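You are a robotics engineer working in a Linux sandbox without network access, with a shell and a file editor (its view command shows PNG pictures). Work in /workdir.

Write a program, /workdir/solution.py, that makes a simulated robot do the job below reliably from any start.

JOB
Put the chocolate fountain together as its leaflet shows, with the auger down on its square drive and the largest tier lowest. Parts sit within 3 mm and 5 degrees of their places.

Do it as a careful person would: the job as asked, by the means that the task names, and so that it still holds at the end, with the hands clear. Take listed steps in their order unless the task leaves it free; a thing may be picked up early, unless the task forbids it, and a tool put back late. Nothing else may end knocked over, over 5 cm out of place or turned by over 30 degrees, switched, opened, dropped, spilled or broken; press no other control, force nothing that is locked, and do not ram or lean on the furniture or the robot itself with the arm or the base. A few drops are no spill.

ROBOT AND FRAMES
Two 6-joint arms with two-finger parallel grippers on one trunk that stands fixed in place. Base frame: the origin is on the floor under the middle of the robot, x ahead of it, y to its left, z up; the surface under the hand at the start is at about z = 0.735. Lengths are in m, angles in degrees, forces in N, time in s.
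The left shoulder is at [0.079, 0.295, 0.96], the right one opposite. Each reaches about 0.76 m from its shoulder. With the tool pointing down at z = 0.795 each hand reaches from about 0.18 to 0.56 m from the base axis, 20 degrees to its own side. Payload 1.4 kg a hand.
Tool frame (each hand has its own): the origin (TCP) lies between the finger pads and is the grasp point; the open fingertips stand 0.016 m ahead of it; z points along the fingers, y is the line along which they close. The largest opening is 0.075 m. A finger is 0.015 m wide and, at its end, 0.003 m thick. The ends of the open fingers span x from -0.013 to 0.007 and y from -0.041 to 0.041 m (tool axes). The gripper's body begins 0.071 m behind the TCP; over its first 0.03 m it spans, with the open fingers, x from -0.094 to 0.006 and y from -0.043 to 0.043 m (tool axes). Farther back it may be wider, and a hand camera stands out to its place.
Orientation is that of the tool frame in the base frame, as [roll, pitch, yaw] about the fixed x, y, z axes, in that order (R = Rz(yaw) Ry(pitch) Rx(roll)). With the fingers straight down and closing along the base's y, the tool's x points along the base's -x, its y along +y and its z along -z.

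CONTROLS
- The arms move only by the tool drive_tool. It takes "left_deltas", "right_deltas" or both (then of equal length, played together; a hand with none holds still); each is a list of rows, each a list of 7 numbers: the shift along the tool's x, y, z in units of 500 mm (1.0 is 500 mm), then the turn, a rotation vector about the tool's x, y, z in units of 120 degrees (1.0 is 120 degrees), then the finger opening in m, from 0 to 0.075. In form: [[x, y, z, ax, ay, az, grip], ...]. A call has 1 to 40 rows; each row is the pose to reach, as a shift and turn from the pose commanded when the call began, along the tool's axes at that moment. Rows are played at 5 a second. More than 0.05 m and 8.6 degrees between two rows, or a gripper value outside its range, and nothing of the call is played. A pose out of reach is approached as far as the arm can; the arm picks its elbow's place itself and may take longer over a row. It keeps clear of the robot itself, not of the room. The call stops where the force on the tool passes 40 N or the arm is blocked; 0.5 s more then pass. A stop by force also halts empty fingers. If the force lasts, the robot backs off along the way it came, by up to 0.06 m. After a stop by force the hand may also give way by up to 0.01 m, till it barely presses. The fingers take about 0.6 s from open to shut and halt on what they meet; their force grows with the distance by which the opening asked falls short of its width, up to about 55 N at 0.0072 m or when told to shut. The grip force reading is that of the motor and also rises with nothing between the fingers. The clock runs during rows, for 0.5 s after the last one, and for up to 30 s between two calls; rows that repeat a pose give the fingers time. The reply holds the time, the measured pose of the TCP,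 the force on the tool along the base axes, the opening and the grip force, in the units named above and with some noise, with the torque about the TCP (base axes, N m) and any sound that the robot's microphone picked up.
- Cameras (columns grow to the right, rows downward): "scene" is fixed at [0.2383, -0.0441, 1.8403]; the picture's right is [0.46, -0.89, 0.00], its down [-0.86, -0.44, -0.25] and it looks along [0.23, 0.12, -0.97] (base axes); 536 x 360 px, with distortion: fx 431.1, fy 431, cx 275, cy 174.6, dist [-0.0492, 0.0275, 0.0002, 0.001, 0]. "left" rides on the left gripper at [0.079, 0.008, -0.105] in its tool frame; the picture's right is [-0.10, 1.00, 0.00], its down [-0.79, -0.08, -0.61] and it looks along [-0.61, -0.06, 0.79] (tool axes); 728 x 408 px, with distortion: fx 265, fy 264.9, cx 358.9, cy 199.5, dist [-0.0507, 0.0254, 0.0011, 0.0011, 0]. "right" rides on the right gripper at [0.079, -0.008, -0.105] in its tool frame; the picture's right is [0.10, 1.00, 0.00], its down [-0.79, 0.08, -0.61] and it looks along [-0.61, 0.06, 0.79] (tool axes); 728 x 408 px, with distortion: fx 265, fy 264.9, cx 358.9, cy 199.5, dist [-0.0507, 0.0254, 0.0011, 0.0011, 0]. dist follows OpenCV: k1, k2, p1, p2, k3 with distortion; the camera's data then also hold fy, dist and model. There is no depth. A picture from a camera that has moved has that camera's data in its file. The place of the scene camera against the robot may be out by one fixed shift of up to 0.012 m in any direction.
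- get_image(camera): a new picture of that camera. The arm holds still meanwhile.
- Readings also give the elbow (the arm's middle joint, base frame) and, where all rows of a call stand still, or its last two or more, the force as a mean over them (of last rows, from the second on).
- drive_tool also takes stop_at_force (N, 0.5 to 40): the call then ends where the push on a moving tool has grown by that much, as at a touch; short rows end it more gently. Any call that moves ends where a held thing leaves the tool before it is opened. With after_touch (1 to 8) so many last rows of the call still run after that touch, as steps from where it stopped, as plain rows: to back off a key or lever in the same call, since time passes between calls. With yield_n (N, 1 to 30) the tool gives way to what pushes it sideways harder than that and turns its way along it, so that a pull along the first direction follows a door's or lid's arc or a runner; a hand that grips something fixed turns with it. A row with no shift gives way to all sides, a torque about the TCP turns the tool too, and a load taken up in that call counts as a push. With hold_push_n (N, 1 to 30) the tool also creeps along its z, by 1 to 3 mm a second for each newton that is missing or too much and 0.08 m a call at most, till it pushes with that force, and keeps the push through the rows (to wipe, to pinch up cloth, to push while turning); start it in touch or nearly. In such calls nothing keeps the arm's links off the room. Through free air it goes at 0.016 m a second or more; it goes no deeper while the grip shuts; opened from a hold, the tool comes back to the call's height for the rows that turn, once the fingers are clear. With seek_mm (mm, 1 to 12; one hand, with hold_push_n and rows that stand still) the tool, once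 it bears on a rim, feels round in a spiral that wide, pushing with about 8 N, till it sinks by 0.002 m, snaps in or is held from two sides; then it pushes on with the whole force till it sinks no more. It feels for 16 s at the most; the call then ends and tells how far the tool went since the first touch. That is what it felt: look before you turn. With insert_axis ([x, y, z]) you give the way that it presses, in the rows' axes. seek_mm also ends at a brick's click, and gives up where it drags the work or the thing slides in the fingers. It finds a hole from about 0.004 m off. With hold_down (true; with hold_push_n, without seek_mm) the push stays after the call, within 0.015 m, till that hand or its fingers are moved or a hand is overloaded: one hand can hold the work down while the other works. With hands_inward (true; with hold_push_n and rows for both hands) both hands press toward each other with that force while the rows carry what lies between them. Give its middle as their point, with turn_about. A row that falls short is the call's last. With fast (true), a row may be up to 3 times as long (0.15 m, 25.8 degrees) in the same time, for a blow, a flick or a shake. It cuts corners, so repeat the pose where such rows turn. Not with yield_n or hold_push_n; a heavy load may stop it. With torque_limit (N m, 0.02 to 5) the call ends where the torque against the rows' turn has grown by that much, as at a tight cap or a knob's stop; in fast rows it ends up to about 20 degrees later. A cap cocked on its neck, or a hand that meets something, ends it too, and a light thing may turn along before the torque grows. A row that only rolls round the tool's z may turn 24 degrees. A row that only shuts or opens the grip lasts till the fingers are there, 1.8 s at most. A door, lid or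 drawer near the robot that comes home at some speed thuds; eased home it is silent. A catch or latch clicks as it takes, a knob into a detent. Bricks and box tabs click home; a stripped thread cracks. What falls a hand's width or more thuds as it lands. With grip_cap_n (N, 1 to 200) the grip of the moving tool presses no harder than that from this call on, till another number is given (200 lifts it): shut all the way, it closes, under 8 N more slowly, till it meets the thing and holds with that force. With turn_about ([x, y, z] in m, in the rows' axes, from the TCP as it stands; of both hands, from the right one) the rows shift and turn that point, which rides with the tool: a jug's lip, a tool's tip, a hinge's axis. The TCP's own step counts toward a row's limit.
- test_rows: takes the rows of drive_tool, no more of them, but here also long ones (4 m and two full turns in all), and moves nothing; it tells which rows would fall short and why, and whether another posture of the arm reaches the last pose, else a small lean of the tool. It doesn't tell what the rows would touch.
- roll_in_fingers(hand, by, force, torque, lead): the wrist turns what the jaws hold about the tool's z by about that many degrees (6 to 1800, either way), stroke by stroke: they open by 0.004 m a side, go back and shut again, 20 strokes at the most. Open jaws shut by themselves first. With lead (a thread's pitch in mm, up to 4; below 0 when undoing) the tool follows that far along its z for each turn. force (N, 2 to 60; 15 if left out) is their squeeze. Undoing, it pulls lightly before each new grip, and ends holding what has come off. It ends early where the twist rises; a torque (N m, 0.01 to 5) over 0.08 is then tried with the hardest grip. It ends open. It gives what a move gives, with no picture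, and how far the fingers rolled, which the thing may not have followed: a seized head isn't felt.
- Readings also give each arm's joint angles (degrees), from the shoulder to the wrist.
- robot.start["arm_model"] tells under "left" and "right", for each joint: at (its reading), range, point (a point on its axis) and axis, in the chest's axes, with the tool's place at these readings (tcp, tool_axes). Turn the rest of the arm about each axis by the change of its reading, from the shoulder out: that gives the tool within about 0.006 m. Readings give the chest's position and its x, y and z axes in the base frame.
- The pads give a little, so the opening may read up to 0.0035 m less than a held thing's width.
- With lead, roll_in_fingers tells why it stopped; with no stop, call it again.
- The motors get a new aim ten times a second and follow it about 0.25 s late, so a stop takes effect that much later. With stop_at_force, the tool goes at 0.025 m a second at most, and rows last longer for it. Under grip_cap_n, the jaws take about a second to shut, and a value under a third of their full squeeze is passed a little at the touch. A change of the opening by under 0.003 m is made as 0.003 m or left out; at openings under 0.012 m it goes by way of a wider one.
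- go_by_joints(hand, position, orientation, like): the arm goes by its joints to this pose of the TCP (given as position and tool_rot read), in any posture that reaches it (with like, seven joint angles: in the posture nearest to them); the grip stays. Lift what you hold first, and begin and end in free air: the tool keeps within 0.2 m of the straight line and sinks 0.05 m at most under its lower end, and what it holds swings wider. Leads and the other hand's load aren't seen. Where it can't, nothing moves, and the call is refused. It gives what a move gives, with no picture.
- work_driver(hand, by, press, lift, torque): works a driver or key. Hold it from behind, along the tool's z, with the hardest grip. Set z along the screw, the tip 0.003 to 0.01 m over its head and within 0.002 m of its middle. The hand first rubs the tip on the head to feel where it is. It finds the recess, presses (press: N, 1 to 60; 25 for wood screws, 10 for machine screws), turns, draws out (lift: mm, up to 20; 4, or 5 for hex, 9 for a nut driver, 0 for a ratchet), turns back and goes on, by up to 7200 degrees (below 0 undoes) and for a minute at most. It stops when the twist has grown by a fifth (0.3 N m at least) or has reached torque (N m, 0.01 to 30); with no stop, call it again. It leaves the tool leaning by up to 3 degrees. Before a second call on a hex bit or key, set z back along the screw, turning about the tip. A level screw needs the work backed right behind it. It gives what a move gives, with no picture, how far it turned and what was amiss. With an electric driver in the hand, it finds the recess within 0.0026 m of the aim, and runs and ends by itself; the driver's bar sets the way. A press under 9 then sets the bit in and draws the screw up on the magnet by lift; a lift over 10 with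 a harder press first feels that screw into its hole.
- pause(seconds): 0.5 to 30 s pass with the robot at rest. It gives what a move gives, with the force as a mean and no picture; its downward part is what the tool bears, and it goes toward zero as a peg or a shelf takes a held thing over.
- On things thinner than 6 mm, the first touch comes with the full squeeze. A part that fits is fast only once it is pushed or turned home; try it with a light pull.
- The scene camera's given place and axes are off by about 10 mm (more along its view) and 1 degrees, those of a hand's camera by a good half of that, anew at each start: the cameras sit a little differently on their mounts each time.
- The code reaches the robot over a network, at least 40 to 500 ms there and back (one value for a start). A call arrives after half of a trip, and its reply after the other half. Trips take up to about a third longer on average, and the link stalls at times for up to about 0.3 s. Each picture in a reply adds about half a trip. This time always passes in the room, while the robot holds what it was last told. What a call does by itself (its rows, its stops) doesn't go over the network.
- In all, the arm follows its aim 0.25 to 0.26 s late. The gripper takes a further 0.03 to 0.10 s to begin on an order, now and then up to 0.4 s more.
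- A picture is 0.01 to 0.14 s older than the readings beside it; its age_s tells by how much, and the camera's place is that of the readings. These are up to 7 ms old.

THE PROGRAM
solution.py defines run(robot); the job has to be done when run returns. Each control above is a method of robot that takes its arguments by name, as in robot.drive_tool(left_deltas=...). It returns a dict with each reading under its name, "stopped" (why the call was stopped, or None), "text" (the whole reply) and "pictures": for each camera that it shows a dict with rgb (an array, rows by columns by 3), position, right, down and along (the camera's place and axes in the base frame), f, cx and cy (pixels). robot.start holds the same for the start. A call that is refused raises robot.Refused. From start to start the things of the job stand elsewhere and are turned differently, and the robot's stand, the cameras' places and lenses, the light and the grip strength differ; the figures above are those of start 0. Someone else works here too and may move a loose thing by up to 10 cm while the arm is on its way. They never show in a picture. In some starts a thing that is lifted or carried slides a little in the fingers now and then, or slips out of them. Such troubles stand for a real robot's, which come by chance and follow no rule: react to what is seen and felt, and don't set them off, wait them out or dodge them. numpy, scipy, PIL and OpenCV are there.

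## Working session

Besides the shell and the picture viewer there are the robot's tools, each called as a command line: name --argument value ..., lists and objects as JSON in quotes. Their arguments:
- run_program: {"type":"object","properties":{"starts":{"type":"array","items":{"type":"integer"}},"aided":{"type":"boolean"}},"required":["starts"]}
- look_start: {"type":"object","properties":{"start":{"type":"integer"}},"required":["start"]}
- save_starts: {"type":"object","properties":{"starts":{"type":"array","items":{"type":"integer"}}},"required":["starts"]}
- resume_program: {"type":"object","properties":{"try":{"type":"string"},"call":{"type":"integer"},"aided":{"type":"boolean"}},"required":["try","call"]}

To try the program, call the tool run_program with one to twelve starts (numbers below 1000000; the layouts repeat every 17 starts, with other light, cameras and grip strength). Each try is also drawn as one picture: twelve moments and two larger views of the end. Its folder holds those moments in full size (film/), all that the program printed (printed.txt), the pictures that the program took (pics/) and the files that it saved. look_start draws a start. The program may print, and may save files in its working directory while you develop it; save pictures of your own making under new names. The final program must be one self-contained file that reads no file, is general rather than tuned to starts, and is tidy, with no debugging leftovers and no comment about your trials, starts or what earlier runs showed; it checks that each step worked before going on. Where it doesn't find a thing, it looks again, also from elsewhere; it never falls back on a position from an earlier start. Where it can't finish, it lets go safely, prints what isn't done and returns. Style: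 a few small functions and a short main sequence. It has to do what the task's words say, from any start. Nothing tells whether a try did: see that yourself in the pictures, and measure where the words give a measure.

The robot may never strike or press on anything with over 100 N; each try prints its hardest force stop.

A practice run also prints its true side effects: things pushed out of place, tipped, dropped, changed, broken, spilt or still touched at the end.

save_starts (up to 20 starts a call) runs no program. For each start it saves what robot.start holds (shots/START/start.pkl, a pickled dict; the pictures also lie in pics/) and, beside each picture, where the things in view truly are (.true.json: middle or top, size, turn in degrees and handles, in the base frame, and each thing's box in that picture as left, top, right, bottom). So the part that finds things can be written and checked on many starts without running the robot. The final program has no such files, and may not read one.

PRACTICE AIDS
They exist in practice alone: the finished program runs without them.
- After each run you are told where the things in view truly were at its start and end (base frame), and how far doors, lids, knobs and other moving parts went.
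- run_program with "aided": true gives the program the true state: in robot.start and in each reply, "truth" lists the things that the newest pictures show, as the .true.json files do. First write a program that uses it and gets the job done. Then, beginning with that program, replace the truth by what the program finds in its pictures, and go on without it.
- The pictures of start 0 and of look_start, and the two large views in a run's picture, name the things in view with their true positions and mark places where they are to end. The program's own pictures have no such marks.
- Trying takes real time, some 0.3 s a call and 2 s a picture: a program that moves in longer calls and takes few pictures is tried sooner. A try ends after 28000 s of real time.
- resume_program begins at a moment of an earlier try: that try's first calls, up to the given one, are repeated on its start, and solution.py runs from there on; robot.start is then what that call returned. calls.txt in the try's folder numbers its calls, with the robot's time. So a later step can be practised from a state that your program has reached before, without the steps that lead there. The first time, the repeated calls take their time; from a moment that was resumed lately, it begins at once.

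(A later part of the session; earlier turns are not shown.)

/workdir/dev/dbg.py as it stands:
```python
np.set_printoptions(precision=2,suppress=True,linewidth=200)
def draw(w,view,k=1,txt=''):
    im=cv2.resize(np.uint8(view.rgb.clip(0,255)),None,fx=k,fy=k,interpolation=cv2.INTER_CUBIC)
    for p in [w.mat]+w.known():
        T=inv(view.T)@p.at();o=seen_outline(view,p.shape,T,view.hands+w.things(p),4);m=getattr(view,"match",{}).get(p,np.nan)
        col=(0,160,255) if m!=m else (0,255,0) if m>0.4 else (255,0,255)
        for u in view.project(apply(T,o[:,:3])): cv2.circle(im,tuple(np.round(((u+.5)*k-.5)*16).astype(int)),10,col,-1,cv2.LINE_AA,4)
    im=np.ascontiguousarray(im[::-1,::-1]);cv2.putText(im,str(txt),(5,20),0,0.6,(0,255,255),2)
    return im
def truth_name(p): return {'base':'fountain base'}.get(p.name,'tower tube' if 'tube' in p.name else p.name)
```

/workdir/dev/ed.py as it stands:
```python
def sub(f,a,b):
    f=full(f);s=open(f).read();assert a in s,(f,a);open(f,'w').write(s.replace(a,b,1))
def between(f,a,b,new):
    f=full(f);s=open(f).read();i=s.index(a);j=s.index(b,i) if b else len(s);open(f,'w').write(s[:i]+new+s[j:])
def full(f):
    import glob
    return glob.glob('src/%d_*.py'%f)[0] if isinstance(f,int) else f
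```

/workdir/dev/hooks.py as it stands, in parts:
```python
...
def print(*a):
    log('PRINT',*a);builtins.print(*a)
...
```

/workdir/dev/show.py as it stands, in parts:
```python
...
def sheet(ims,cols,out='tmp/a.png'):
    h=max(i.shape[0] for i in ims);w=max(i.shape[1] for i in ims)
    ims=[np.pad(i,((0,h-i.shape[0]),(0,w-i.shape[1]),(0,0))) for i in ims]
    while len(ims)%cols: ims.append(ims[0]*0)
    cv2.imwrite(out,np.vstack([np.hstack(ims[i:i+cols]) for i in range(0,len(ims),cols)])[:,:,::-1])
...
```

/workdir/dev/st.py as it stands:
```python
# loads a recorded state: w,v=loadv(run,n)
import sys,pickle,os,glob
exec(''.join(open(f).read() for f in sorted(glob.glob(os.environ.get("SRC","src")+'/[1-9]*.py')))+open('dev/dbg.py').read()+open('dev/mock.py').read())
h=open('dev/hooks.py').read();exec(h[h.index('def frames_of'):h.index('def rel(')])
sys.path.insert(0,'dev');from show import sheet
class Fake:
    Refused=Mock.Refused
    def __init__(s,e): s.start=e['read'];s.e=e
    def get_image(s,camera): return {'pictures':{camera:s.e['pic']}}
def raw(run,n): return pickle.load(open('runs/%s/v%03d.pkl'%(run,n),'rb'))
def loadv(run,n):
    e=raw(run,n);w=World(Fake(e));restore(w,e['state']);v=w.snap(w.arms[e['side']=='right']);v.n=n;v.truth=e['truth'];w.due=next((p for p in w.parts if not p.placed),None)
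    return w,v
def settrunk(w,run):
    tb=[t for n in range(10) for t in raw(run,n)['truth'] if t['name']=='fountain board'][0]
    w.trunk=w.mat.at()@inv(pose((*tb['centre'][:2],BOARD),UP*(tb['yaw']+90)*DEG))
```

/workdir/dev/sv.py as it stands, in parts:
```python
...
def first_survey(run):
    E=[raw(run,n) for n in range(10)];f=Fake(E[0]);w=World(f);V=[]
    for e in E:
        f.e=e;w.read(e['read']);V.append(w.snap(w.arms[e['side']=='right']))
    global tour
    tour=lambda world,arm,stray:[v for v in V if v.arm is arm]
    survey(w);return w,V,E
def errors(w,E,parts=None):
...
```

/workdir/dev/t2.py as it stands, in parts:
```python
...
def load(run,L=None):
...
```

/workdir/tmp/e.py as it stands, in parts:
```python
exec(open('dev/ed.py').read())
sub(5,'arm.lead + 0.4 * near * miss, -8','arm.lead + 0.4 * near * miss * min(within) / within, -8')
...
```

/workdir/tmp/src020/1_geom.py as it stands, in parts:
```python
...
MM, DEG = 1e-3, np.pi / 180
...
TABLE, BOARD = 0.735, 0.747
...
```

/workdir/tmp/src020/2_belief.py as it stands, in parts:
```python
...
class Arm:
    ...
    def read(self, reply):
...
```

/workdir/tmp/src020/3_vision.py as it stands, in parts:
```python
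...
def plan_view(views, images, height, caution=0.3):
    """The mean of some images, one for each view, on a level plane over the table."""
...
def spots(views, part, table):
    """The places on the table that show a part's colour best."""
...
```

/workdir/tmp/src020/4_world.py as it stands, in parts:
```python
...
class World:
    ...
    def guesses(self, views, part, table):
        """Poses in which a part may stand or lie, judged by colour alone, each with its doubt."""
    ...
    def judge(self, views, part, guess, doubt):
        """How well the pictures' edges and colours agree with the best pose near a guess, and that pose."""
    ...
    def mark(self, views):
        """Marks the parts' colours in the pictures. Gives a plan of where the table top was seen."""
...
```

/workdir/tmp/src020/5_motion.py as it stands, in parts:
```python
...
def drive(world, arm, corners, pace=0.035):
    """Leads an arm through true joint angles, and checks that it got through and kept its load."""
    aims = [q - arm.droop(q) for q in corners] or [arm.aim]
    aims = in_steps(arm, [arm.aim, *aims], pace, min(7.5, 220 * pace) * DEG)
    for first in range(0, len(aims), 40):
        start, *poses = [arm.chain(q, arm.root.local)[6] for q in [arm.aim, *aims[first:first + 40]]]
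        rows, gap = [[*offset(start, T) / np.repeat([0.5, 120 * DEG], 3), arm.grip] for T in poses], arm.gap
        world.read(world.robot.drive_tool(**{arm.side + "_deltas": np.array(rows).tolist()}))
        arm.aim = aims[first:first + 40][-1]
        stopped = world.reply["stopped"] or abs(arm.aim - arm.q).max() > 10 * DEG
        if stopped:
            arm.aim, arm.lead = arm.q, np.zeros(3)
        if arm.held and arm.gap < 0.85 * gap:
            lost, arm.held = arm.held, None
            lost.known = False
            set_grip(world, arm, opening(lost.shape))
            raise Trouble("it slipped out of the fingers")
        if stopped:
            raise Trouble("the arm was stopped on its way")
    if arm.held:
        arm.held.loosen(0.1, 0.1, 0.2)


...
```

```bash
cd /workdir && sed -n '24,150p' runs/020_start112/log.txt | grep -n "drive r\|PRINT\|^SURV" | sed 's/  */ /g; s/\[ /[/g' | cut -c1-200; ls runs/020_start112 | grep -v "^[vo][0-9]"
```

```text
5: drive r t80/272 [300 -440 1058] e [0.5 -0.3 -2.1] L [0. 0. 0.] F [0 2 -1] g75.1/0 
21:PRINT basin: it slipped out of the fingers
22:SURVEY c34 rt322
29: drive r t132/360 [325 -385 1025] e [0.9 -1.1 -2.7] L [0. 0. 0.] F [0 -1 0] g75.1/0 
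30: drive r t135/365 [316 -164 1007] e [2.1 -2.9 -3.2] L [0. 0. 0.] F [-1 -1 -1] g75.1/0 
31: drive r t140/372 [294 -215 1003] e [1.7 0.4 -3. ] L [0. 0. 0.] F [1 0 0] g75.1/0 
32: drive r t144/378 [307 -228 973] e [0.1 -0.6 -4.1] L [0. 0. 0.] F [-1 0 0] g75.1/0 
33: drive r t149/384 [235 -266 1020] e [1.4 1. -3.2] L [0. 0. 0.] F [-1 0 -1] g75.1/0 
38: drive r t164/412 [298 -439 1057] e [-2.5 0.9 -3.4] L [0. 0. 0.] F [0 0 0] g75.1/0 
54:PRINT basin: it slipped out of the fingers
55:SURVEY c67 rt456
62: drive r t212/492 [363 -358 973] e [-3.1 0.2 -3.5] L [0. 0. 0.] F [-2 1 -1] g75.1/0 
63: drive r t216/497 [346 -160 1002] e [0.5 1.7 -6.8] L [0. 0. 0.] F [0 0 1] g75.1/0 
64: drive r t220/503 [428 -283 982] e [-1.7 -2.9 -5.1] L [0. 0. 0.] F [-2 0 0] g75.1/0 
65: drive r t224/509 [348 -234 980] e [-1.1 0.3 -6.3] L [0. 0. 0.] F [0 0 1] g75.1/0 
66: drive r t228/515 [222 -193 1017] e [0.5 0.3 -4.7] L [0. 0. 0.] F [-1 0 -2] g75.1/0 
71: drive r t245/548 [295 -437 1054] e [-5.4 3.2 -5.9] L [0. 0. 0.] F [-1 0 -1] g75.1/0 
82:PRINT basin: it slipped out of the fingers
83:SURVEY c98 rt586
90: drive r t289/622 [362 -352 968] e [-7.1 2.5 -4.5] L [0. 0. 0.] F [0 0 1] g75.1/0 
91: drive r t293/627 [334 -156 983] e [-4.7 0.7 -11.1] L [0. 0. 0.] F [0 -1 0] g75.1/0 
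92: drive r t296/632 [423 -235 1008] e [-5.5 2.7 -8.6] L [0. 0. 0.] F [-1 0 -1] g75.1/0 
93: drive r t300/637 [328 -242 977] e [-2.2 2.4 -6.8] L [0. 0. 0.] F [0 -1 0] g75.1/0 
94: drive r t305/643 [228 -225 993] e [-1.4 2.2 -5. ] L [0. 0. 0.] F [0 0 0] g75.1/0 
99: drive r t323/677 [293 -437 1055] e [-7.2 3.2 -5.1] L [0. 0. 0.] F [0 0 -2] g75.1/0 
110:PRINT basin: it slipped out of the fingers
111:SURVEY c129 rt714
118: drive r t371/754 [299 -340 994] e [-7.1 1.7 -5.2] L [0. 0. 0.] F [1 -1 0] g75.1/0 
119: drive r t375/759 [427 -116 974] e [-4.7 -3.6 -9. ] L [0. 0. 0.] F [-1 1 1] g75.1/0 
120: drive r t379/765 [415 -308 1002] e [-5.2 0.6 -12.1] L [0. 0. 0.] F [-2 0 -1] g75.1/0 
121: drive r t384/772 [314 -342 1021] e [-4.8 2.4 -6.3] L [0. 0. 0.] F [0 0 0] g75.1/0 
122: drive r t389/779 [211 -183 1016] e [-4. 2.6 -4.9] L [0. 0. 0.] F [1 2 2] g75.1/0 
127: drive r t405/809 [290 -437 1056] e [-9.6 3.3 -3.8] L [0. 0. 0.] F [0 0 -1] g75.1/0 
calls.txt
film
film.png
log.txt
pics
printed.txt
solution.py
```

```bash
cd /workdir && export OMP_NUM_THREADS=1; cat > tmp/t.py <<'EOF'
exec(open('dev/st.py').read())
np.set_printoptions(precision=4,suppress=True,linewidth=200)
for n in [12,13,14,15,26,27,28,29,39,40,41,42,43]:
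    e=raw('020_start112',n);print(n,e['side'],e['state']['calls'],e['read']['right_position'],e['read']['right_joint angles'],(e['state']['arms'][1][1]['aim']/DEG).round(1))
EOF
python3 tmp/t.py; sed -n 30,40p runs/020_start112/calls.txt | cut -c1-250
```

```text
12 left 30 [0.3138, -0.4441, 1.0626] [-29.7, -3.0, 0.0, 88.4, 74.6, 82.7, -28.0] [-30.   -3.2  88.1  74.9  82.  -28.4]
13 left 32 [0.3138, -0.4441, 1.0626] [-29.7, -3.0, 0.0, 88.4, 74.6, 82.7, -28.0] [-30.   -3.2  88.1  74.9  82.  -28.4]
14 left 36 [0.3137, -0.444, 1.0626] [-29.6, -3.0, 0.0, 88.4, 74.6, 82.8, -28.0] [-30.   -3.2  88.1  74.9  82.  -28.4]
15 left 38 [0.3137, -0.444, 1.0626] [-29.6, -3.0, 0.0, 88.4, 74.6, 82.8, -28.0] [-30.   -3.2  88.1  74.9  82.  -28.4]
26 left 63 [0.311, -0.4435, 1.0612] [-29.8, -3.1, 0.0, 88.8, 74.9, 82.9, -27.9] [-30.2  -3.   88.1  74.9  81.9 -28.6]
27 left 65 [0.311, -0.4435, 1.0612] [-29.8, -3.1, 0.0, 88.8, 74.9, 82.9, -27.9] [-30.2  -3.   88.1  74.9  81.9 -28.6]
28 left 69 [0.311, -0.4434, 1.0612] [-29.8, -3.1, 0.0, 88.8, 74.9, 82.9, -27.9] [-30.2  -3.   88.1  74.9  81.9 -28.6]
29 left 71 [0.3109, -0.4435, 1.0612] [-29.8, -3.1, 0.0, 88.8, 74.9, 82.9, -27.9] [-30.2  -3.   88.1  74.9  81.9 -28.6]
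39 left 93 [0.3085, -0.4416, 1.0584] [-29.6, -3.7, 0.0, 90.0, 74.6, 83.1, -27.6] [-30.2  -2.9  88.   74.9  81.8 -28.6]
40 left 96 [0.3085, -0.4416, 1.0584] [-29.6, -3.7, 0.0, 90.0, 74.6, 83.1, -27.6] [-30.2  -2.9  88.   74.9  81.8 -28.6]
41 left 100 [0.3085, -0.4415, 1.0584] [-29.5, -3.7, 0.0, 90.0, 74.6, 83.2, -27.6] [-30.2  -2.9  88.   74.9  81.8 -28.6]
42 left 102 [0.3084, -0.4415, 1.0584] [-29.5, -3.7, 0.0, 90.0, 74.6, 83.2, -27.6] [-30.2  -2.9  88.   74.9  81.8 -28.6]
43 left 104 [0.3084, -0.4415, 1.0584] [-29.5, -3.7, 0.0, 90.0, 74.6, 83.2, -27.6] [-30.2  -2.9  88.   74.9  81.8 -28.6]
30 93.6 s get_image
31 97.0 s drive_tool
32 97.5 s get_image
33 101.3 s drive_tool
34 102.9 s drive_tool
35 106.2 s drive_tool
36 106.6 s get_image
37 110.2 s drive_tool
38 110.7 s get_image
39 113.9 s drive_tool
40 114.4 s get_image
```

```bash
cd /workdir && export OMP_NUM_THREADS=1; cat > tmp/t.py <<'EOF'
exec(open('dev/st.py').read())
np.set_printoptions(precision=1,suppress=True,linewidth=200)
for run in sorted(glob.glob('runs/020_*')):
    run=run[5:];D=[[],[]]
    for f in sorted(glob.glob('runs/%s/v*.pkl'%run)):
        e=pickle.load(open(f,'rb'))
        for k,(held,a) in enumerate(e['state']['arms']):
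            if not held: D[k].append((a['q']-a['aim'])/DEG)
    for k in (0,1): print(run,k,np.min(D[k],0),np.max(D[k],0),np.mean(D[k][-30:],0))
EOF
python3 tmp/t.py
```

```text
020_start102 0 [-0.3 -0.8 -1.1 -1.1 -0.5 -0.5] [0.4 0.8 0.7 0.8 0.5 0.5] [ 0.   0.1 -0.1  0.1  0.1  0. ]
020_start102 1 [-0.2 -0.7 -0.6 -0.7 -0.3 -0.5] [0.5 0.6 0.9 0.7 0.5 0.5] [0.1 0.  0.1 0.2 0.2 0.1]
020_start111 0 [-0.8 -1.  -1.2 -0.9 -0.6 -0.9] [0.9 0.9 1.7 1.  0.8 0.9] [ 0.2  0.  -0.   0.1  0.1 -0. ]
020_start111 1 [-1.5 -0.9 -2.2 -0.8 -0.8 -1.5] [0.2 1.1 1.7 1.6 0.7 0.4] [-0.6 -0.  -0.1  0.1 -0.  -0.6]
020_start112 0 [-0.7 -0.7 -1.5 -1.1 -0.6 -0.8] [0.6 1.1 1.5 1.  0.6 0.6] [-0.1 -0.1  0.3  0.1 -0.  -0.1]
020_start112 1 [-0.7 -2.  -0.8 -1.9 -0.7 -0.7] [1.8 2.  4.5 1.2 2.5 3.2] [ 0.6 -0.4  2.2 -0.5  1.4  1.4]
020_start113 0 [-0.5 -0.9 -0.7 -0.5 -0.4 -0.4] [0.9 0.5 1.3 0.8 0.8 1. ] [-0.1  0.1 -0.2  0.4 -0.  -0. ]
020_start113 1 [-0.7 -0.8 -0.9 -0.7 -0.4 -0.7] [0.8 0.9 1.4 0.9 0.6 0.8] [-0.2  0.3 -0.3  0.3 -0.1 -0.4]
020_start114 0 [-0.3 -0.5 -0.4 -0.8 -0.6 -0.4] [0.5 0.5 1.  0.6 0.5 0.7] [ 0.1  0.   0.1 -0.   0.   0. ]
020_start114 1 [-0.3 -0.4 -0.5 -0.9 -0.5 -1. ] [0.5 0.5 0.8 0.9 0.6 0.3] [-0.1 -0.1  0.1 -0.  -0.1 -0.3]
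020_start115 0 [-0.8 -0.5 -0.7 -0.8 -0.6 -0.6] [0.3 0.5 1.  0.6 0.5 0.4] [-0.3  0.1  0.1 -0.1 -0.1 -0.1]
020_start115 1 [-0.5 -0.7 -0.4 -0.9 -0.3 -0.5] [0.3 0.7 0.6 0.5 0.6 0.7] [ 0.   0.2  0.  -0.1  0.1  0.2]
020_start116 0 [-0.7 -0.7 -0.6 -1.2 -0.8 -0.6] [0.5 1.  1.6 0.9 0.6 0.8] [-0.3  0.4  0.4 -0.3 -0.2  0.1]
020_start116 1 [-0.6 -1.1 -1.7 -0.8 -0.8 -0.6] [0.5 0.6 1.4 1.1 0.5 0.5] [ 0.  -0.2  0.3 -0.1  0.   0.1]
020_start117 0 [-0.4 -0.7 -0.9 -0.4 -0.6 -0.7] [0.5 0.5 1.  0.7 0.5 0.7] [ 0.1 -0.2  0.1  0.3  0.3  0. ]
020_start117 1 [-0.5 -0.6 -0.5 -1.1 -0.6 -0.6] [0.6 0.8 1.1 0.9 0.5 0.8] [ 0.1 -0.  -0.   0.2  0.1  0.2]
020_start118 0 [-0.2 -0.6 -1.  -0.6 -0.4 -0.8] [0.7 0.9 1.  0.9 0.5 0.9] [ 0.1  0.1 -0.   0.1  0.1  0. ]
020_start118 1 [-0.3 -0.7 -0.6 -0.7 -0.6 -0.6] [0.5 0.6 0.8 0.9 0.7 0.5] [-0.   0.2 -0.  -0.  -0.1 -0. ]
020_start119 0 [-0.5 -0.8 -0.8 -0.7 -0.6 -0.5] [0.5 0.6 0.6 0.9 0.6 0.6] [-0.1  0.  -0.1  0.3  0.  -0.1]
020_start119 1 [-0.3 -0.8 -0.7 -1.  -0.5 -0.5] [0.6 0.7 1.5 0.8 0.7 1. ] [ 0.  -0.4  0.6 -0.1  0.2 -0.1]
020_start120 0 [-0.6 -0.7 -1.4 -1.2 -0.5 -0.5] [0.7 1.1 1.5 0.9 0.9 0.7] [ 0.2  0.3 -0.1 -0.1  0.1  0.1]
020_start120 1 [-0.4 -1.2 -0.7 -1.1 -0.5 -0.6] [0.5 0.7 1.4 0.8 0.5 1.1] [ 0.2  0.2 -0.  -0.1  0.1  0.1]
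020_start121 0 [-0.5 -1.6 -1.2 -1.3 -0.7 -0.6] [1.2 0.7 2.9 1.3 1.1 1.4] [ 0.6 -0.4  0.8  0.2  0.4  0.7]
020_start121 1 [-0.6 -1.5 -1.6 -1.6 -0.6 -0.6] [1.3 1.  2.2 2.  0.6 1.4] [ 0.2 -0.1  0.2  0.1  0.   0.2]
```

```bash
cd /workdir && sed -n '61,77p;94,105p;122,133p;150,166p;204,216p' runs/020_start112/log.txt | sed 's/  */ /g; s/\[ /[/g' | cut -c1-200; grep -h "g3[789]\.[0-9]/[1-9][0-9]" runs/020_*/log.txt | grep -o "g3[789]\.[0-9]/[0-9]*" | sort | uniq -c | sort -k2 | awk '{printf "%s:%s ",$2,$1}'
```

```text
 drive r t164/412 [298 -439 1057] e [-2.5 0.9 -3.4] L [0. 0. 0.] F [0 0 0] g75.1/0 
 drive l t168/416 [410 310 833] e [0.7 2.2 4.3] L [0. 0. 0.] F [1 0 1] g62.6/0 
 look 24 l c58 base:94 basi:88 auge:59 midd:87 mat:73 d [0.1 0.8 0. ]
 drive l t171/423 [410 307 782] e [0.3 0.4 0.6] L [0. 0. 0.] F [0 0 0] g62.6/0 
 look 25 l c60 basi:86 auge:57 midd:75 d [-0.3 0.5 -0.2]
 drive l t175/428 [409 308 770] e [-0.1 0.6 0.6] L [0. 0. 0.] F [0 -1 0] g62.6/0 
 drive l t177/431 [409 308 769] e L [0. 0. 0.] F [0 0 0] g38.8/59 
 look 26 l c63 basi:82 auge:55 midd:91 d [0. -0. 0.1] basin@[-53.6 336.5 -50.3] t[0. 0.1] dh[0. 0.6 -0.1 -0.1 0. ]
 drive l t180/443 [405 307 824] e [-4.2 -0.1 -5.5] L [0. 0. 0.] F [0 0 -2] g38.8/59 T[424 310 816]/1 
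 look 27 l c65 base:93 basi:75 auge:67 midd:78 d [-0.6 -0.3 -0.4] basin@[-58.9 336.1 3.6] t[0.9 -0. ] dh[0.1 0. 0. 0.1 -0.3]
CARRY left c65 rt447
PLAN basin c65 rt447
 = plan ('left', 'tilts', [34, 35], 'q', [array([-1., 9., 137., 2., 89., -1.]), array([37., 43., 86., 20., 76., -19.])], 'cost 1.4', '')
 TRUTH basin (0.424, 0.314, 0.763) 0 0
 drive l t186/456 [401 315 907] e L [0. 0. 0.] F [0 0 0] g63.2/0 
 drive l t186/456 [401 315 907] e [-64.9 338.5 43.2] L [0. 0. 0.] F [0 0 0] g63.2/0 
PRINT basin: it slipped out of the fingers
 drive r t245/548 [295 -437 1054] e [-5.4 3.2 -5.9] L [0. 0. 0.] F [-1 0 -1] g75.1/0 
 drive l t248/552 [405 311 831] e [0.7 0.5 2.2] L [0. 0. 0.] F [0 1 0] g62.9/0 
 look 38 l c91 base:90 basi:86 auge:57 midd:87 mat:65 d [-0.3 0.9 -0.3]
 drive l t252/558 [404 309 782] e [-0.8 -0.9 0.9] L [0. 0. 0.] F [0 0 0] g62.9/0 
 look 39 l c93 basi:87 auge:59 midd:75 d [0.5 0.7 0.3]
 drive l t256/564 [405 310 770] e [0.2 0.1 0.7] L [0. 0. 0.] F [0 0 0] g62.9/0 
 drive l t258/569 [406 311 770] e L [0. 0. 0.] F [0 0 -1] g38.4/59 
 look 40 l c96 basi:82 auge:73 midd:82 d [-0.4 -0.7 -0.2] basin@[-58. 338.7 -50. ] t[0. 0.1] dh[0.6 0.7 0.6 -0.1 -0. ]
 TRUTH basin (0.419, 0.313, 0.763) 0 0
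 drive l t263/585 [409 310 832] e L [0. 0. 0.] F [0 0 -1] g62.9/0 
 drive l t263/585 [409 310 832] e [3.7 0.5 2.2] L [0. 0. 0.] F [0 0 -1] g62.9/0 
PRINT basin: it slipped out of the fingers
 drive r t323/677 [293 -437 1055] e [-7.2 3.2 -5.1] L [0. 0. 0.] F [0 0 -2] g75.1/0 
 drive l t326/681 [400 311 830] e [0.8 1.2 0.9] L [0. 0. 0.] F [1 0 0] g62.9/0 
 look 51 l c122 base:92 basi:86 auge:62 midd:82 mat:69 d [-0.6 1.4 -0.6]
 drive l t330/687 [400 309 782] e [0.1 0.1 1. ] L [0. 0. 0.] F [-2 1 0] g62.9/0 
 look 52 l c124 basi:88 auge:60 midd:82 d [0.1 0.1 0.2]
 drive l t334/693 [401 309 770] e [0.8 0.4 1. ] L [0. 0. 0.] F [-1 0 1] g62.9/0 
 drive l t336/699 [401 309 770] e L [0. 0. 0.] F [0 -1 1] g38.4/60 
 look 53 l c127 basi:83 auge:74 midd:92 d [-0. -0.4 0. ] basin@[-63.4 337.8 -50.2] t[-0.1 0.1] dh[0. 0.3 0.1 -0.1 -0. ]
 TRUTH basin (0.414, 0.313, 0.763) 0 0
 drive l t341/714 [405 309 833] e L [0. 0. 0.] F [0 0 0] g62.6/0 
 drive l t341/714 [405 309 833] e [3.8 0.2 2.3] L [0. 0. 0.] F [0 0 0] g62.6/0 
PRINT basin: it slipped out of the fingers
 drive r t405/809 [290 -437 1056] e [-9.6 3.3 -3.8] L [0. 0. 0.] F [0 0 -1] g75.1/0 
 drive l t408/813 [396 310 831] e [1.1 0.4 1.7] L [0. 0. 0.] F [1 0 -1] g62.6/0 
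 look 64 l c153 base:90 basi:88 auge:63 midd:81 mat:89 d [0.1 1. 0.1]
 drive l t412/819 [396 310 783] e [0.7 0.5 2. ] L [0. 0. 0.] F [1 0 0] g62.6/0 
 look 65 l c155 basi:86 auge:69 midd:84 d [-0.4 -0.8 -0.2]
 drive l t416/825 [396 310 770] e [0.7 0.1 0.8] L [0. 0. 0.] F [-1 0 2] g62.6/0 
 drive l t418/830 [397 309 770] e L [0. 0. 0.] F [0 0 1] g38.4/59 
 look 66 l c158 basi:85 auge:67 midd:97 d [0.4 0.6 0.3] basin@[-67.5 338.4 -50.1] t[-0.1 0. ] dh[-0.4 -0.4 0. -0. 0. ]
 drive l t421/843 [394 309 825] e [-3.4 -0.6 -5.5] L [0. 0. 0.] F [0 0 -2] g38.4/59 T[411 313 817]/1 
 look 67 l c160 base:89 basi:77 auge:76 midd:85 d [-0.3 0.6 -0.2] basin@[-71.8 338.6 4. ] t[1.2 -0.2] dh[-0. 0. 0. 0. -0.1]
CARRY left c160 rt846
PLAN basin c160 rt846
 = plan ('left', 'tilts', [34, 35], 'q', [array([-1., 7., 140., 2., 90., -1.]), array([37., 43., 86., 19., 76., -19.])], 'cost 1.4', '')
 drive l t430/862 [464 -25 865] e [-2.7 -0. 0.1] L [0. 0. 0.] F [-4 3 -2] g38.1/58 T[479 -26 854]/0 
SET_DOWN left c161 rt862
 drive r t434/871 [338 -99 918] e [-2.7 0.5 -8.1] L [0. 0. 0.] F [0 0 0] g75.1/0 T[479 -27 855]/0 
 look 68 l c163 base:74 basi:77 medi:99 mat:96 d [-1.2 -1.1 -0.4] basin@[-4.2 -1.4 41.7] t[0.1 0. ] dh[0. -0. -2.4 0.1 -0.4]
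 drive l t505/1023 [494 97 975] e [0.5 -3.5 -2.1] L [0. 0. 0.] F [2 -2 1] g32.3/0 
 look 78 l c193 basi:88 auge:66 medi:95 mat:89 d [-0.6 -0.5 -0.1]
 drive l t509/1030 [494 100 932] e [0.4 -1.3 2.7] L [0. 0. 0.] F [1 0 1] g32.3/0 
 look 79 l c195 basi:78 auge:68 medi:99 mat:93 d [0.4 -0.1 0.7]
 drive l t513/1035 [494 99 920] e [0.2 -1.5 3.2] L [0. 0. 0.] F [2 -1 1] g32.3/0 
 drive l t515/1038 [493 101 917] e [-0.2 0.6 -0.1] L [-0.1 0.6 -0.9] F [0 0 0] g32.3/0 
 drive l t517/1040 [494 101 917] e L [-0.1 0.6 -0.9] F [0 0 0] g8.5/59 
 look 80 l c199 base:84 basi:71 auge:64 medi:99 mat:92 d [-0.4 -0.1 -0.4] auger@[29.9 125.2 -62.7] t[-0.6 0.4] y-0 dh[1.4 -0.4 0.1 -0.5 -0.7]
 TRUTH auger (0.512, 0.1, 0.833) 0 -86.0
 drive l t521/1055 [492 101 951] e L [0. 0. 0.] F [0 0 -1] g32.0/0 
 drive l t521/1055 [492 101 951] e [-1.3 -0.7 -24.9] L [0. 0. 0.] F [0 0 -1] g32.0/0 
PRINT auger: it slipped out of the fingers
 drive l t524/1059 [459 128 1013] e [1.2 -1. -4.8] L [0. 0. 0.] F [0 -1 0] g32.0/0 
g38.1/58:11 g38.1/59:4 g38.4/50:2 g38.4/51:15 g38.4/54:1 g38.4/59:5 g38.4/60:1 g38.5/51:1 g38.5/54:7 g38.5/55:20 g38.5/56:1 g38.6/54:3 g38.6/55:16 g38.6/56:1 g38.8/54:1 g38.8/55:2 g38.8/58:1 g38.8/59:3 g38.9/52:5 g38.9/58:1 g38.9/59:16 g38.9/60:1 g39.0/57:2 g39.0/58:16 g39.1/55:3 g39.1/56:14 g39.1/58:4 g39.1/59:19 g39.2/51:1 g39.2/52:11 g39.2/53:16 g39.2/54:1 g39.3/52:14 g39.3/53:1 
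```

```bash
cd /workdir && python3 - <<'EOF'
exec(open('dev/ed.py').read())
sub(5,'''        if stopped:
            arm.aim, arm.lead = arm.q, np.zeros(3)
''','''        for halted in world.arms if stopped else []:
            halted.aim, halted.lead = halted.q, np.zeros(3)
''')
EOF
grep -n "PRINT\|= survey\|= plan\|TRUTH tower" runs/020_start116/log.txt | sed "s/('\(base\|basin\|auger\|large tier\|medium tier\|small tier\|crown\)', \[[^]]*\], [0-9]*),\? \?//g; s/'q'.*'cost/cost/" | cut -c1-220 | head -70
```

```text
3:      TRUTH tower tube (0.251, 0.391, 0.777) 0 0
5:      TRUTH tower tube (0.263, 0.012, 0.777) 0 0
9:      TRUTH tower tube (0.202, 0.132, 0.777) 0 0
24: = survey [('lower tube', [0.261, 0.017, 0.777], 0), 'middle tube MISSING', 'upper tube MISSING', ]
38: = survey [('lower tube', [0.261, 0.017, 0.777], 0), ('middle tube', [0.241, 0.395, 0.778], 0), 'upper tube MISSING', ]
52: = survey [('lower tube', [0.261, 0.017, 0.777], 0), ('middle tube', [0.241, 0.396, 0.778], 0), 'upper tube MISSING', ]
53:PRINT upper tube: it or the base isn't to be seen
67: = survey [('lower tube', [0.261, 0.017, 0.777], 0), ('middle tube', [0.241, 0.396, 0.778], 0), 'upper tube MISSING', ]
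68:PRINT upper tube: it or the base isn't to be seen
71: = plan ('left', 'tilts', [30, 30], cost 2.8', '')
84: = plan ('left', 'tilts', [29, 30], cost 1.5', '')
125: = plan ('left', 'tilts', [30, 30], cost 1.3', '')
137: = plan ('left', 'tilts', [30, 30], cost 0.7', '')
162: = plan ('left', 'tilts', [65, 65], cost 3.8', '')
175: = plan ('left', 'tilts', [65, 66], cost 1.0', '')
215:      TRUTH tower tube (0.383, 0.015, 0.849) 0 0
224: = plan ('right', 'tilts', [60, 60], cost 2.7', '')
239: = plan ('right', 'tilts', [60, 59], cost 1.5', '')
281: = plan ('left', 'tilts', [40, 40], cost 1.7', '')
294: = plan ('left', 'tilts', [40, 40], cost 0.8', '')
335:      TRUTH tower tube (0.384, 0.015, 0.899) 0 0
344: = plan ('right', 'tilts', [40, 40], cost 2.0', '')
357: = plan ('right', 'tilts', [40, 40], cost 1.0', '')
405: = survey ['upper tube MISSING', ]
406:PRINT upper tube: it or the base isn't to be seen
420: = survey [('upper tube', [0.197, 0.135, 0.777], 0), ]
423: = plan ('right', 'tilts', [30, 31], cost 3.7', '')
434:PRINT upper tube: it slipped out of the fingers
449: = survey ['upper tube MISSING', ]
450:PRINT upper tube: it or the base isn't to be seen
464: = survey ['upper tube MISSING', ]
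465:PRINT upper tube: it or the base isn't to be seen
479: = survey [('upper tube', [0.196, 0.134, 0.777], 0), ]
482: = plan ('right', 'tilts', [30, 31], cost 3.5', '')
497: = plan ('right', 'tilts', [30, 30], cost 1.1', '')
530:      TRUTH tower tube (0.383, 0.014, 0.949) 0 0
539: = plan ('right', 'tilts', [40, 41], cost 1.9', '')
552: = plan ('right', 'tilts', [40, 41], cost 1.0', '')
587: = plan ('right', 'tilts', [45, 45], cost 1.8', '')
600: = plan ('right', 'tilts', [45, 45], cost 0.8', '')
625:PRINT The fountain is complete.
```

```bash
cd /workdir && export OMP_NUM_THREADS=1; cat dev/tb.py | head -60; cat > tmp/t.py <<'EOF'
exec(open('dev/st.py').read())
ims=[raw('020_start116',n)['pic']['rgb'] for n in (0,1,3,4,14,19)]
sheet(ims,2)
EOF
python3 tmp/t.py
```

```text
# re-detection in the last survey of runs: tb.py run:partindex,..
exec(open('dev/sv.py').read().split("if __name__")[0])
def last_survey(run,end=None):
    N=end or len(glob.glob('runs/%s/v*.pkl'%run));E=[raw(run,n) for n in range(N-10,N)];f=Fake(E[0]);w=World(f);restore(w,E[0]['state']);V=[]
    for n,e in enumerate(E):
        f.e=e;w.read(e['read']);V.append(w.snap(w.arms[e['side']=='right']));V[-1].n=N-10+n
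    return w,V,E
def crops(w,V,p,c,k=2,n=3):
    out=[]
    for v in sorted(V,key=lambda v:norm(v.T[:3,3]-c)):
        l=apply(inv(v.T),c)[None]
        if v.shows(l) and sample(v.free,v.project(l)[None]/4)[0,0]>.5 and len(out)<n:
            im=np.pad(draw(w,v,k),((125,125),(125,125),(0,0)));u=((np.array([728,408])-v.project(l)[0])*k).astype(int);out.append(im[u[1]:u[1]+250,u[0]:u[0]+250].copy())
    return out
if __name__=='__main__':
  ims=[]
  for a in sys.argv[2:]:
    run,ids=a.split(':');w,V,E=last_survey(run);w.review(V);w.find(V);w.review(V)
    for i in map(int,ids.split(',')):
        p=w.parts[i];before=errors(w,E,[p]);p.known=False;t0=time.time();J=[];w.judge=lambda *a:J.append(World.judge(w,*a)) or J[-1]
        w.recover(V,p);t1=time.time();k=p.known;w.rest(p,best_of(J[-24:])[1]);j0=errors(w,E,[p]);w.review(V);w.review(V,True);S=np.array([j[0] for j in J]);c=middle(p.at(),p.shape)
        print(run,'first %.2f #%d other %.2f seat %.2f second %.2f'%(S[:-24].max(),S[:-24].argmax(),max([s for s,T in J if norm(middle(T,p.shape)-c)>0.04],default=0),S[:2].max(),S[-24:].max()),j0,'final',errors(w,E,[p]),[round(100*v.match[p]) for v in V if v.match[p]>=0],'%.0fs'%(t1-t0),'yaw%.0f'%(offset(w.mat.at(),p.at())[5]/DEG) if i==2 else '',flush=True)
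        k=p.known;p.known=True;ims+=crops(w,V,p,middle(p.at(),p.shape));p.known=k
  sheet(ims,6);os.rename('tmp/a.png','tmp/%s.png'%sys.argv[1])
```

View /workdir/tmp/a.png

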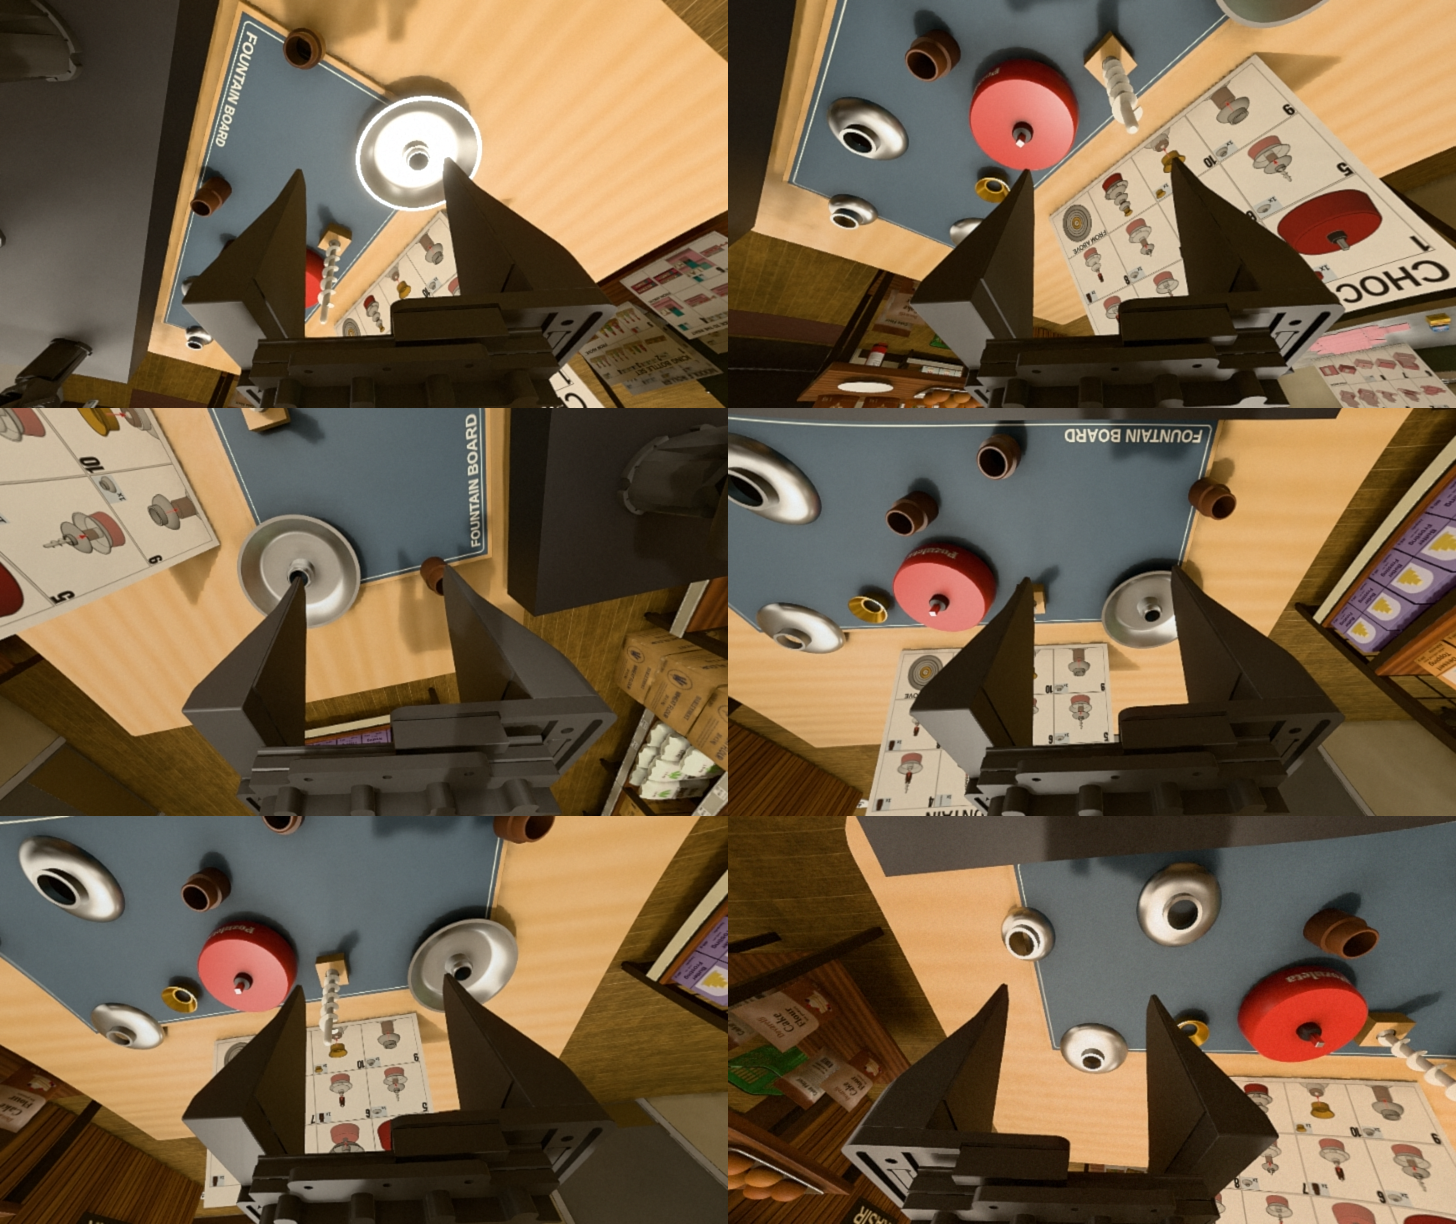

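```bash
cd /workdir && export OMP_NUM_THREADS=1; cat dev/sv.py | head -30; cat dev/fs.py; cat dev/par.sh
```

```text
# replays the first survey of recorded runs: sv.py pattern
exec(open('dev/st.py').read())
def first_survey(run):
    E=[raw(run,n) for n in range(10)];f=Fake(E[0]);w=World(f);V=[]
    for e in E:
        f.e=e;w.read(e['read']);V.append(w.snap(w.arms[e['side']=='right']))
    global tour
    tour=lambda world,arm,stray:[v for v in V if v.arm is arm]
    survey(w);return w,V,E
def errors(w,E,parts=None):
    T={(t['name'],tuple(t['centre'])):t for e in E for t in e['truth']};b=[t for t in T.values() if t['name']=='fountain board'][0]
    X=pose((*b['centre'][:2],BOARD),UP*(b['yaw']+90)*DEG)@inv(w.mat.at());o=[]
    for p in parts or w.parts:
        if not p.known: o.append(p.name+' MISSING');continue
        c=middle(X@p.at(),p.shape)+UP*0.009*(p is w.base);t=min((t for t in T.values() if t['name']==truth_name(p)),key=lambda t:norm(c-t['centre']),default=None)
        if t is None: o.append(p.name+' PHANTOM %s'%c);continue
        d=norm(c-t['centre'])/MM;a=np.arccos(min(1,p.at()[2,2]))/DEG
        if d>6 or abs(a-t['tilt'])>4 or parts: o.append('%s d%.0f t%.0f/%d'%(p.name,d,a,t['tilt']))
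    return o
if __name__=='__main__':
  for d in sorted(sum((glob.glob('runs/'+a) for a in sys.argv[1:]),[])):
    t0=time.time();w,V,E=first_survey(d[5:]);P=w.belief.P.copy()
    sh=[round(w.measure(v,v.arm,OPEN_FINGERS,2)*100) for v in V]
    print(d[5:],'%.0fs'%(time.time()-t0),*[(offset(MOUNTS[a.side],inv(a.at())@a.camera.at())[:3]/MM).round() for a in w.arms],sorted(sh[:5])[2],sorted(sh[5:])[2],'yaw %.0f'%(offset(w.mat.at(),w.auger.at())[5]/DEG),errors(w,E),flush=True)
# whole first survey on all recorded starts: fs.py k n
exec(open('dev/sv.py').read().split("if __name__")[0])
seen={}
for d in sorted(glob.glob('runs/01[3-9]*')+glob.glob('runs/02*')):
    if os.path.exists(d+'/v010.pkl') and raw(d[5:],0)['truth']: seen.setdefault(d.split('start')[1],d[5:])
ok=0;J=[];AS=[]
_j=World.judge
def j(s,V,p,*a):
    r=_j(s,V,p,*a)
    if p.shape is AUGER: J.append(round(100*r[0]))
    return r
World.judge=j
for s,run in list(seen.items())[int(sys.argv[1])::int(sys.argv[2])]:
    w,V,E=first_survey(run);er=errors(w,E);m=[round(100*np.nan_to_num(v.match[w.mat],nan=1)) for v in V]
    if er or min(m)<50: print(s,int(s)%17,er,m,flush=True)
    ok+=not er;AS.append('%s:%d/%d'%(s,J[0],100*np.nanmax([0]+[v.match[w.auger] for v in V])));J.clear()
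print('ok',ok,*AS)
export OMP_NUM_THREADS=1 OPENBLAS_NUM_THREADS=1
(python3 $1 0 2 > tmp/o1.txt 2>&1 & python3 $1 1 2 > tmp/o2.txt 2>&1; wait); cat tmp/o1.txt tmp/o2.txt | tr -d "',"
```

```bash
cd /workdir && export OMP_NUM_THREADS=1; cat > tmp/t.py <<'EOF'
exec(open('dev/tb.py').read().split("if __name__=='__main__':")[0])
np.set_printoptions(precision=3,suppress=True,linewidth=200)
w,V,E=first_survey('020_start116');print(errors(w,E))
print([round(100*np.nan_to_num(v.match[w.mat],nan=-.01)) for v in V],w.trunk[:3,3])
p=w.parts[7];table=w.mark(V);print(spots(V,p,table))
for g in w.guesses(V,p,table):
    if g[0][2,2]>.9: s,T=w.judge(V,p,*g);print(g[0][:3,3],round(s,2),T[:3,3])
seen=plan_view(V,[v.marks['brown'] for v in V],BOARD+.024)
f=lambda a:cv2.resize(np.uint8(np.dstack([a]*3).clip(0,1)*255),(728,408))
sheet([f(seen),f(table),draw(w,V[0],1),draw(w,V[4],1),f(V[0].marks['brown']*cv2.resize(V[0].free,(728,408))*.7+.3*cv2.resize(V[0].free,(728,408))),f(V[4].marks['brown']*cv2.resize(V[4].free,(728,408))*.7+.3*cv2.resize(V[4].free,(728,408)))],2)
EOF
python3 tmp/t.py
```

```text
['middle tube MISSING', 'upper tube MISSING']
[90, 97, 91, 93, 89, 85, 84, 92, 89, 88] [-0.002  0.     0.001]
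[[ 0.14  -0.29 ]
 [ 0.14  -0.27 ]
 [ 0.5    0.33 ]
 [ 0.13   0.115]
 [ 0.545  0.025]
 [ 0.14  -0.155]
 [ 0.13   0.19 ]
 [ 0.265  0.035]
 [ 0.545  0.225]
 [ 0.13   0.255]]
[ 0.14  -0.29   0.735] 0 [ 0.14  -0.29   0.735]
[ 0.14  -0.27   0.735] 0 [ 0.14  -0.27   0.735]
[0.5   0.33  0.735] 0.0 [0.477 0.332 0.723]
[0.13  0.115 0.735] 0 [0.13  0.115 0.735]
[0.545 0.025 0.735] 0.05 [0.568 0.025 0.731]
[ 0.14  -0.155  0.735] 0 [ 0.14  -0.155  0.735]
[0.13  0.19  0.735] 0 [0.13  0.19  0.735]
[0.265 0.035 0.747] 0.43 [0.261 0.017 0.747]
[0.545 0.225 0.735] 0.07 [0.561 0.236 0.736]
[0.13  0.255 0.735] 0 [0.13  0.255 0.735]
```

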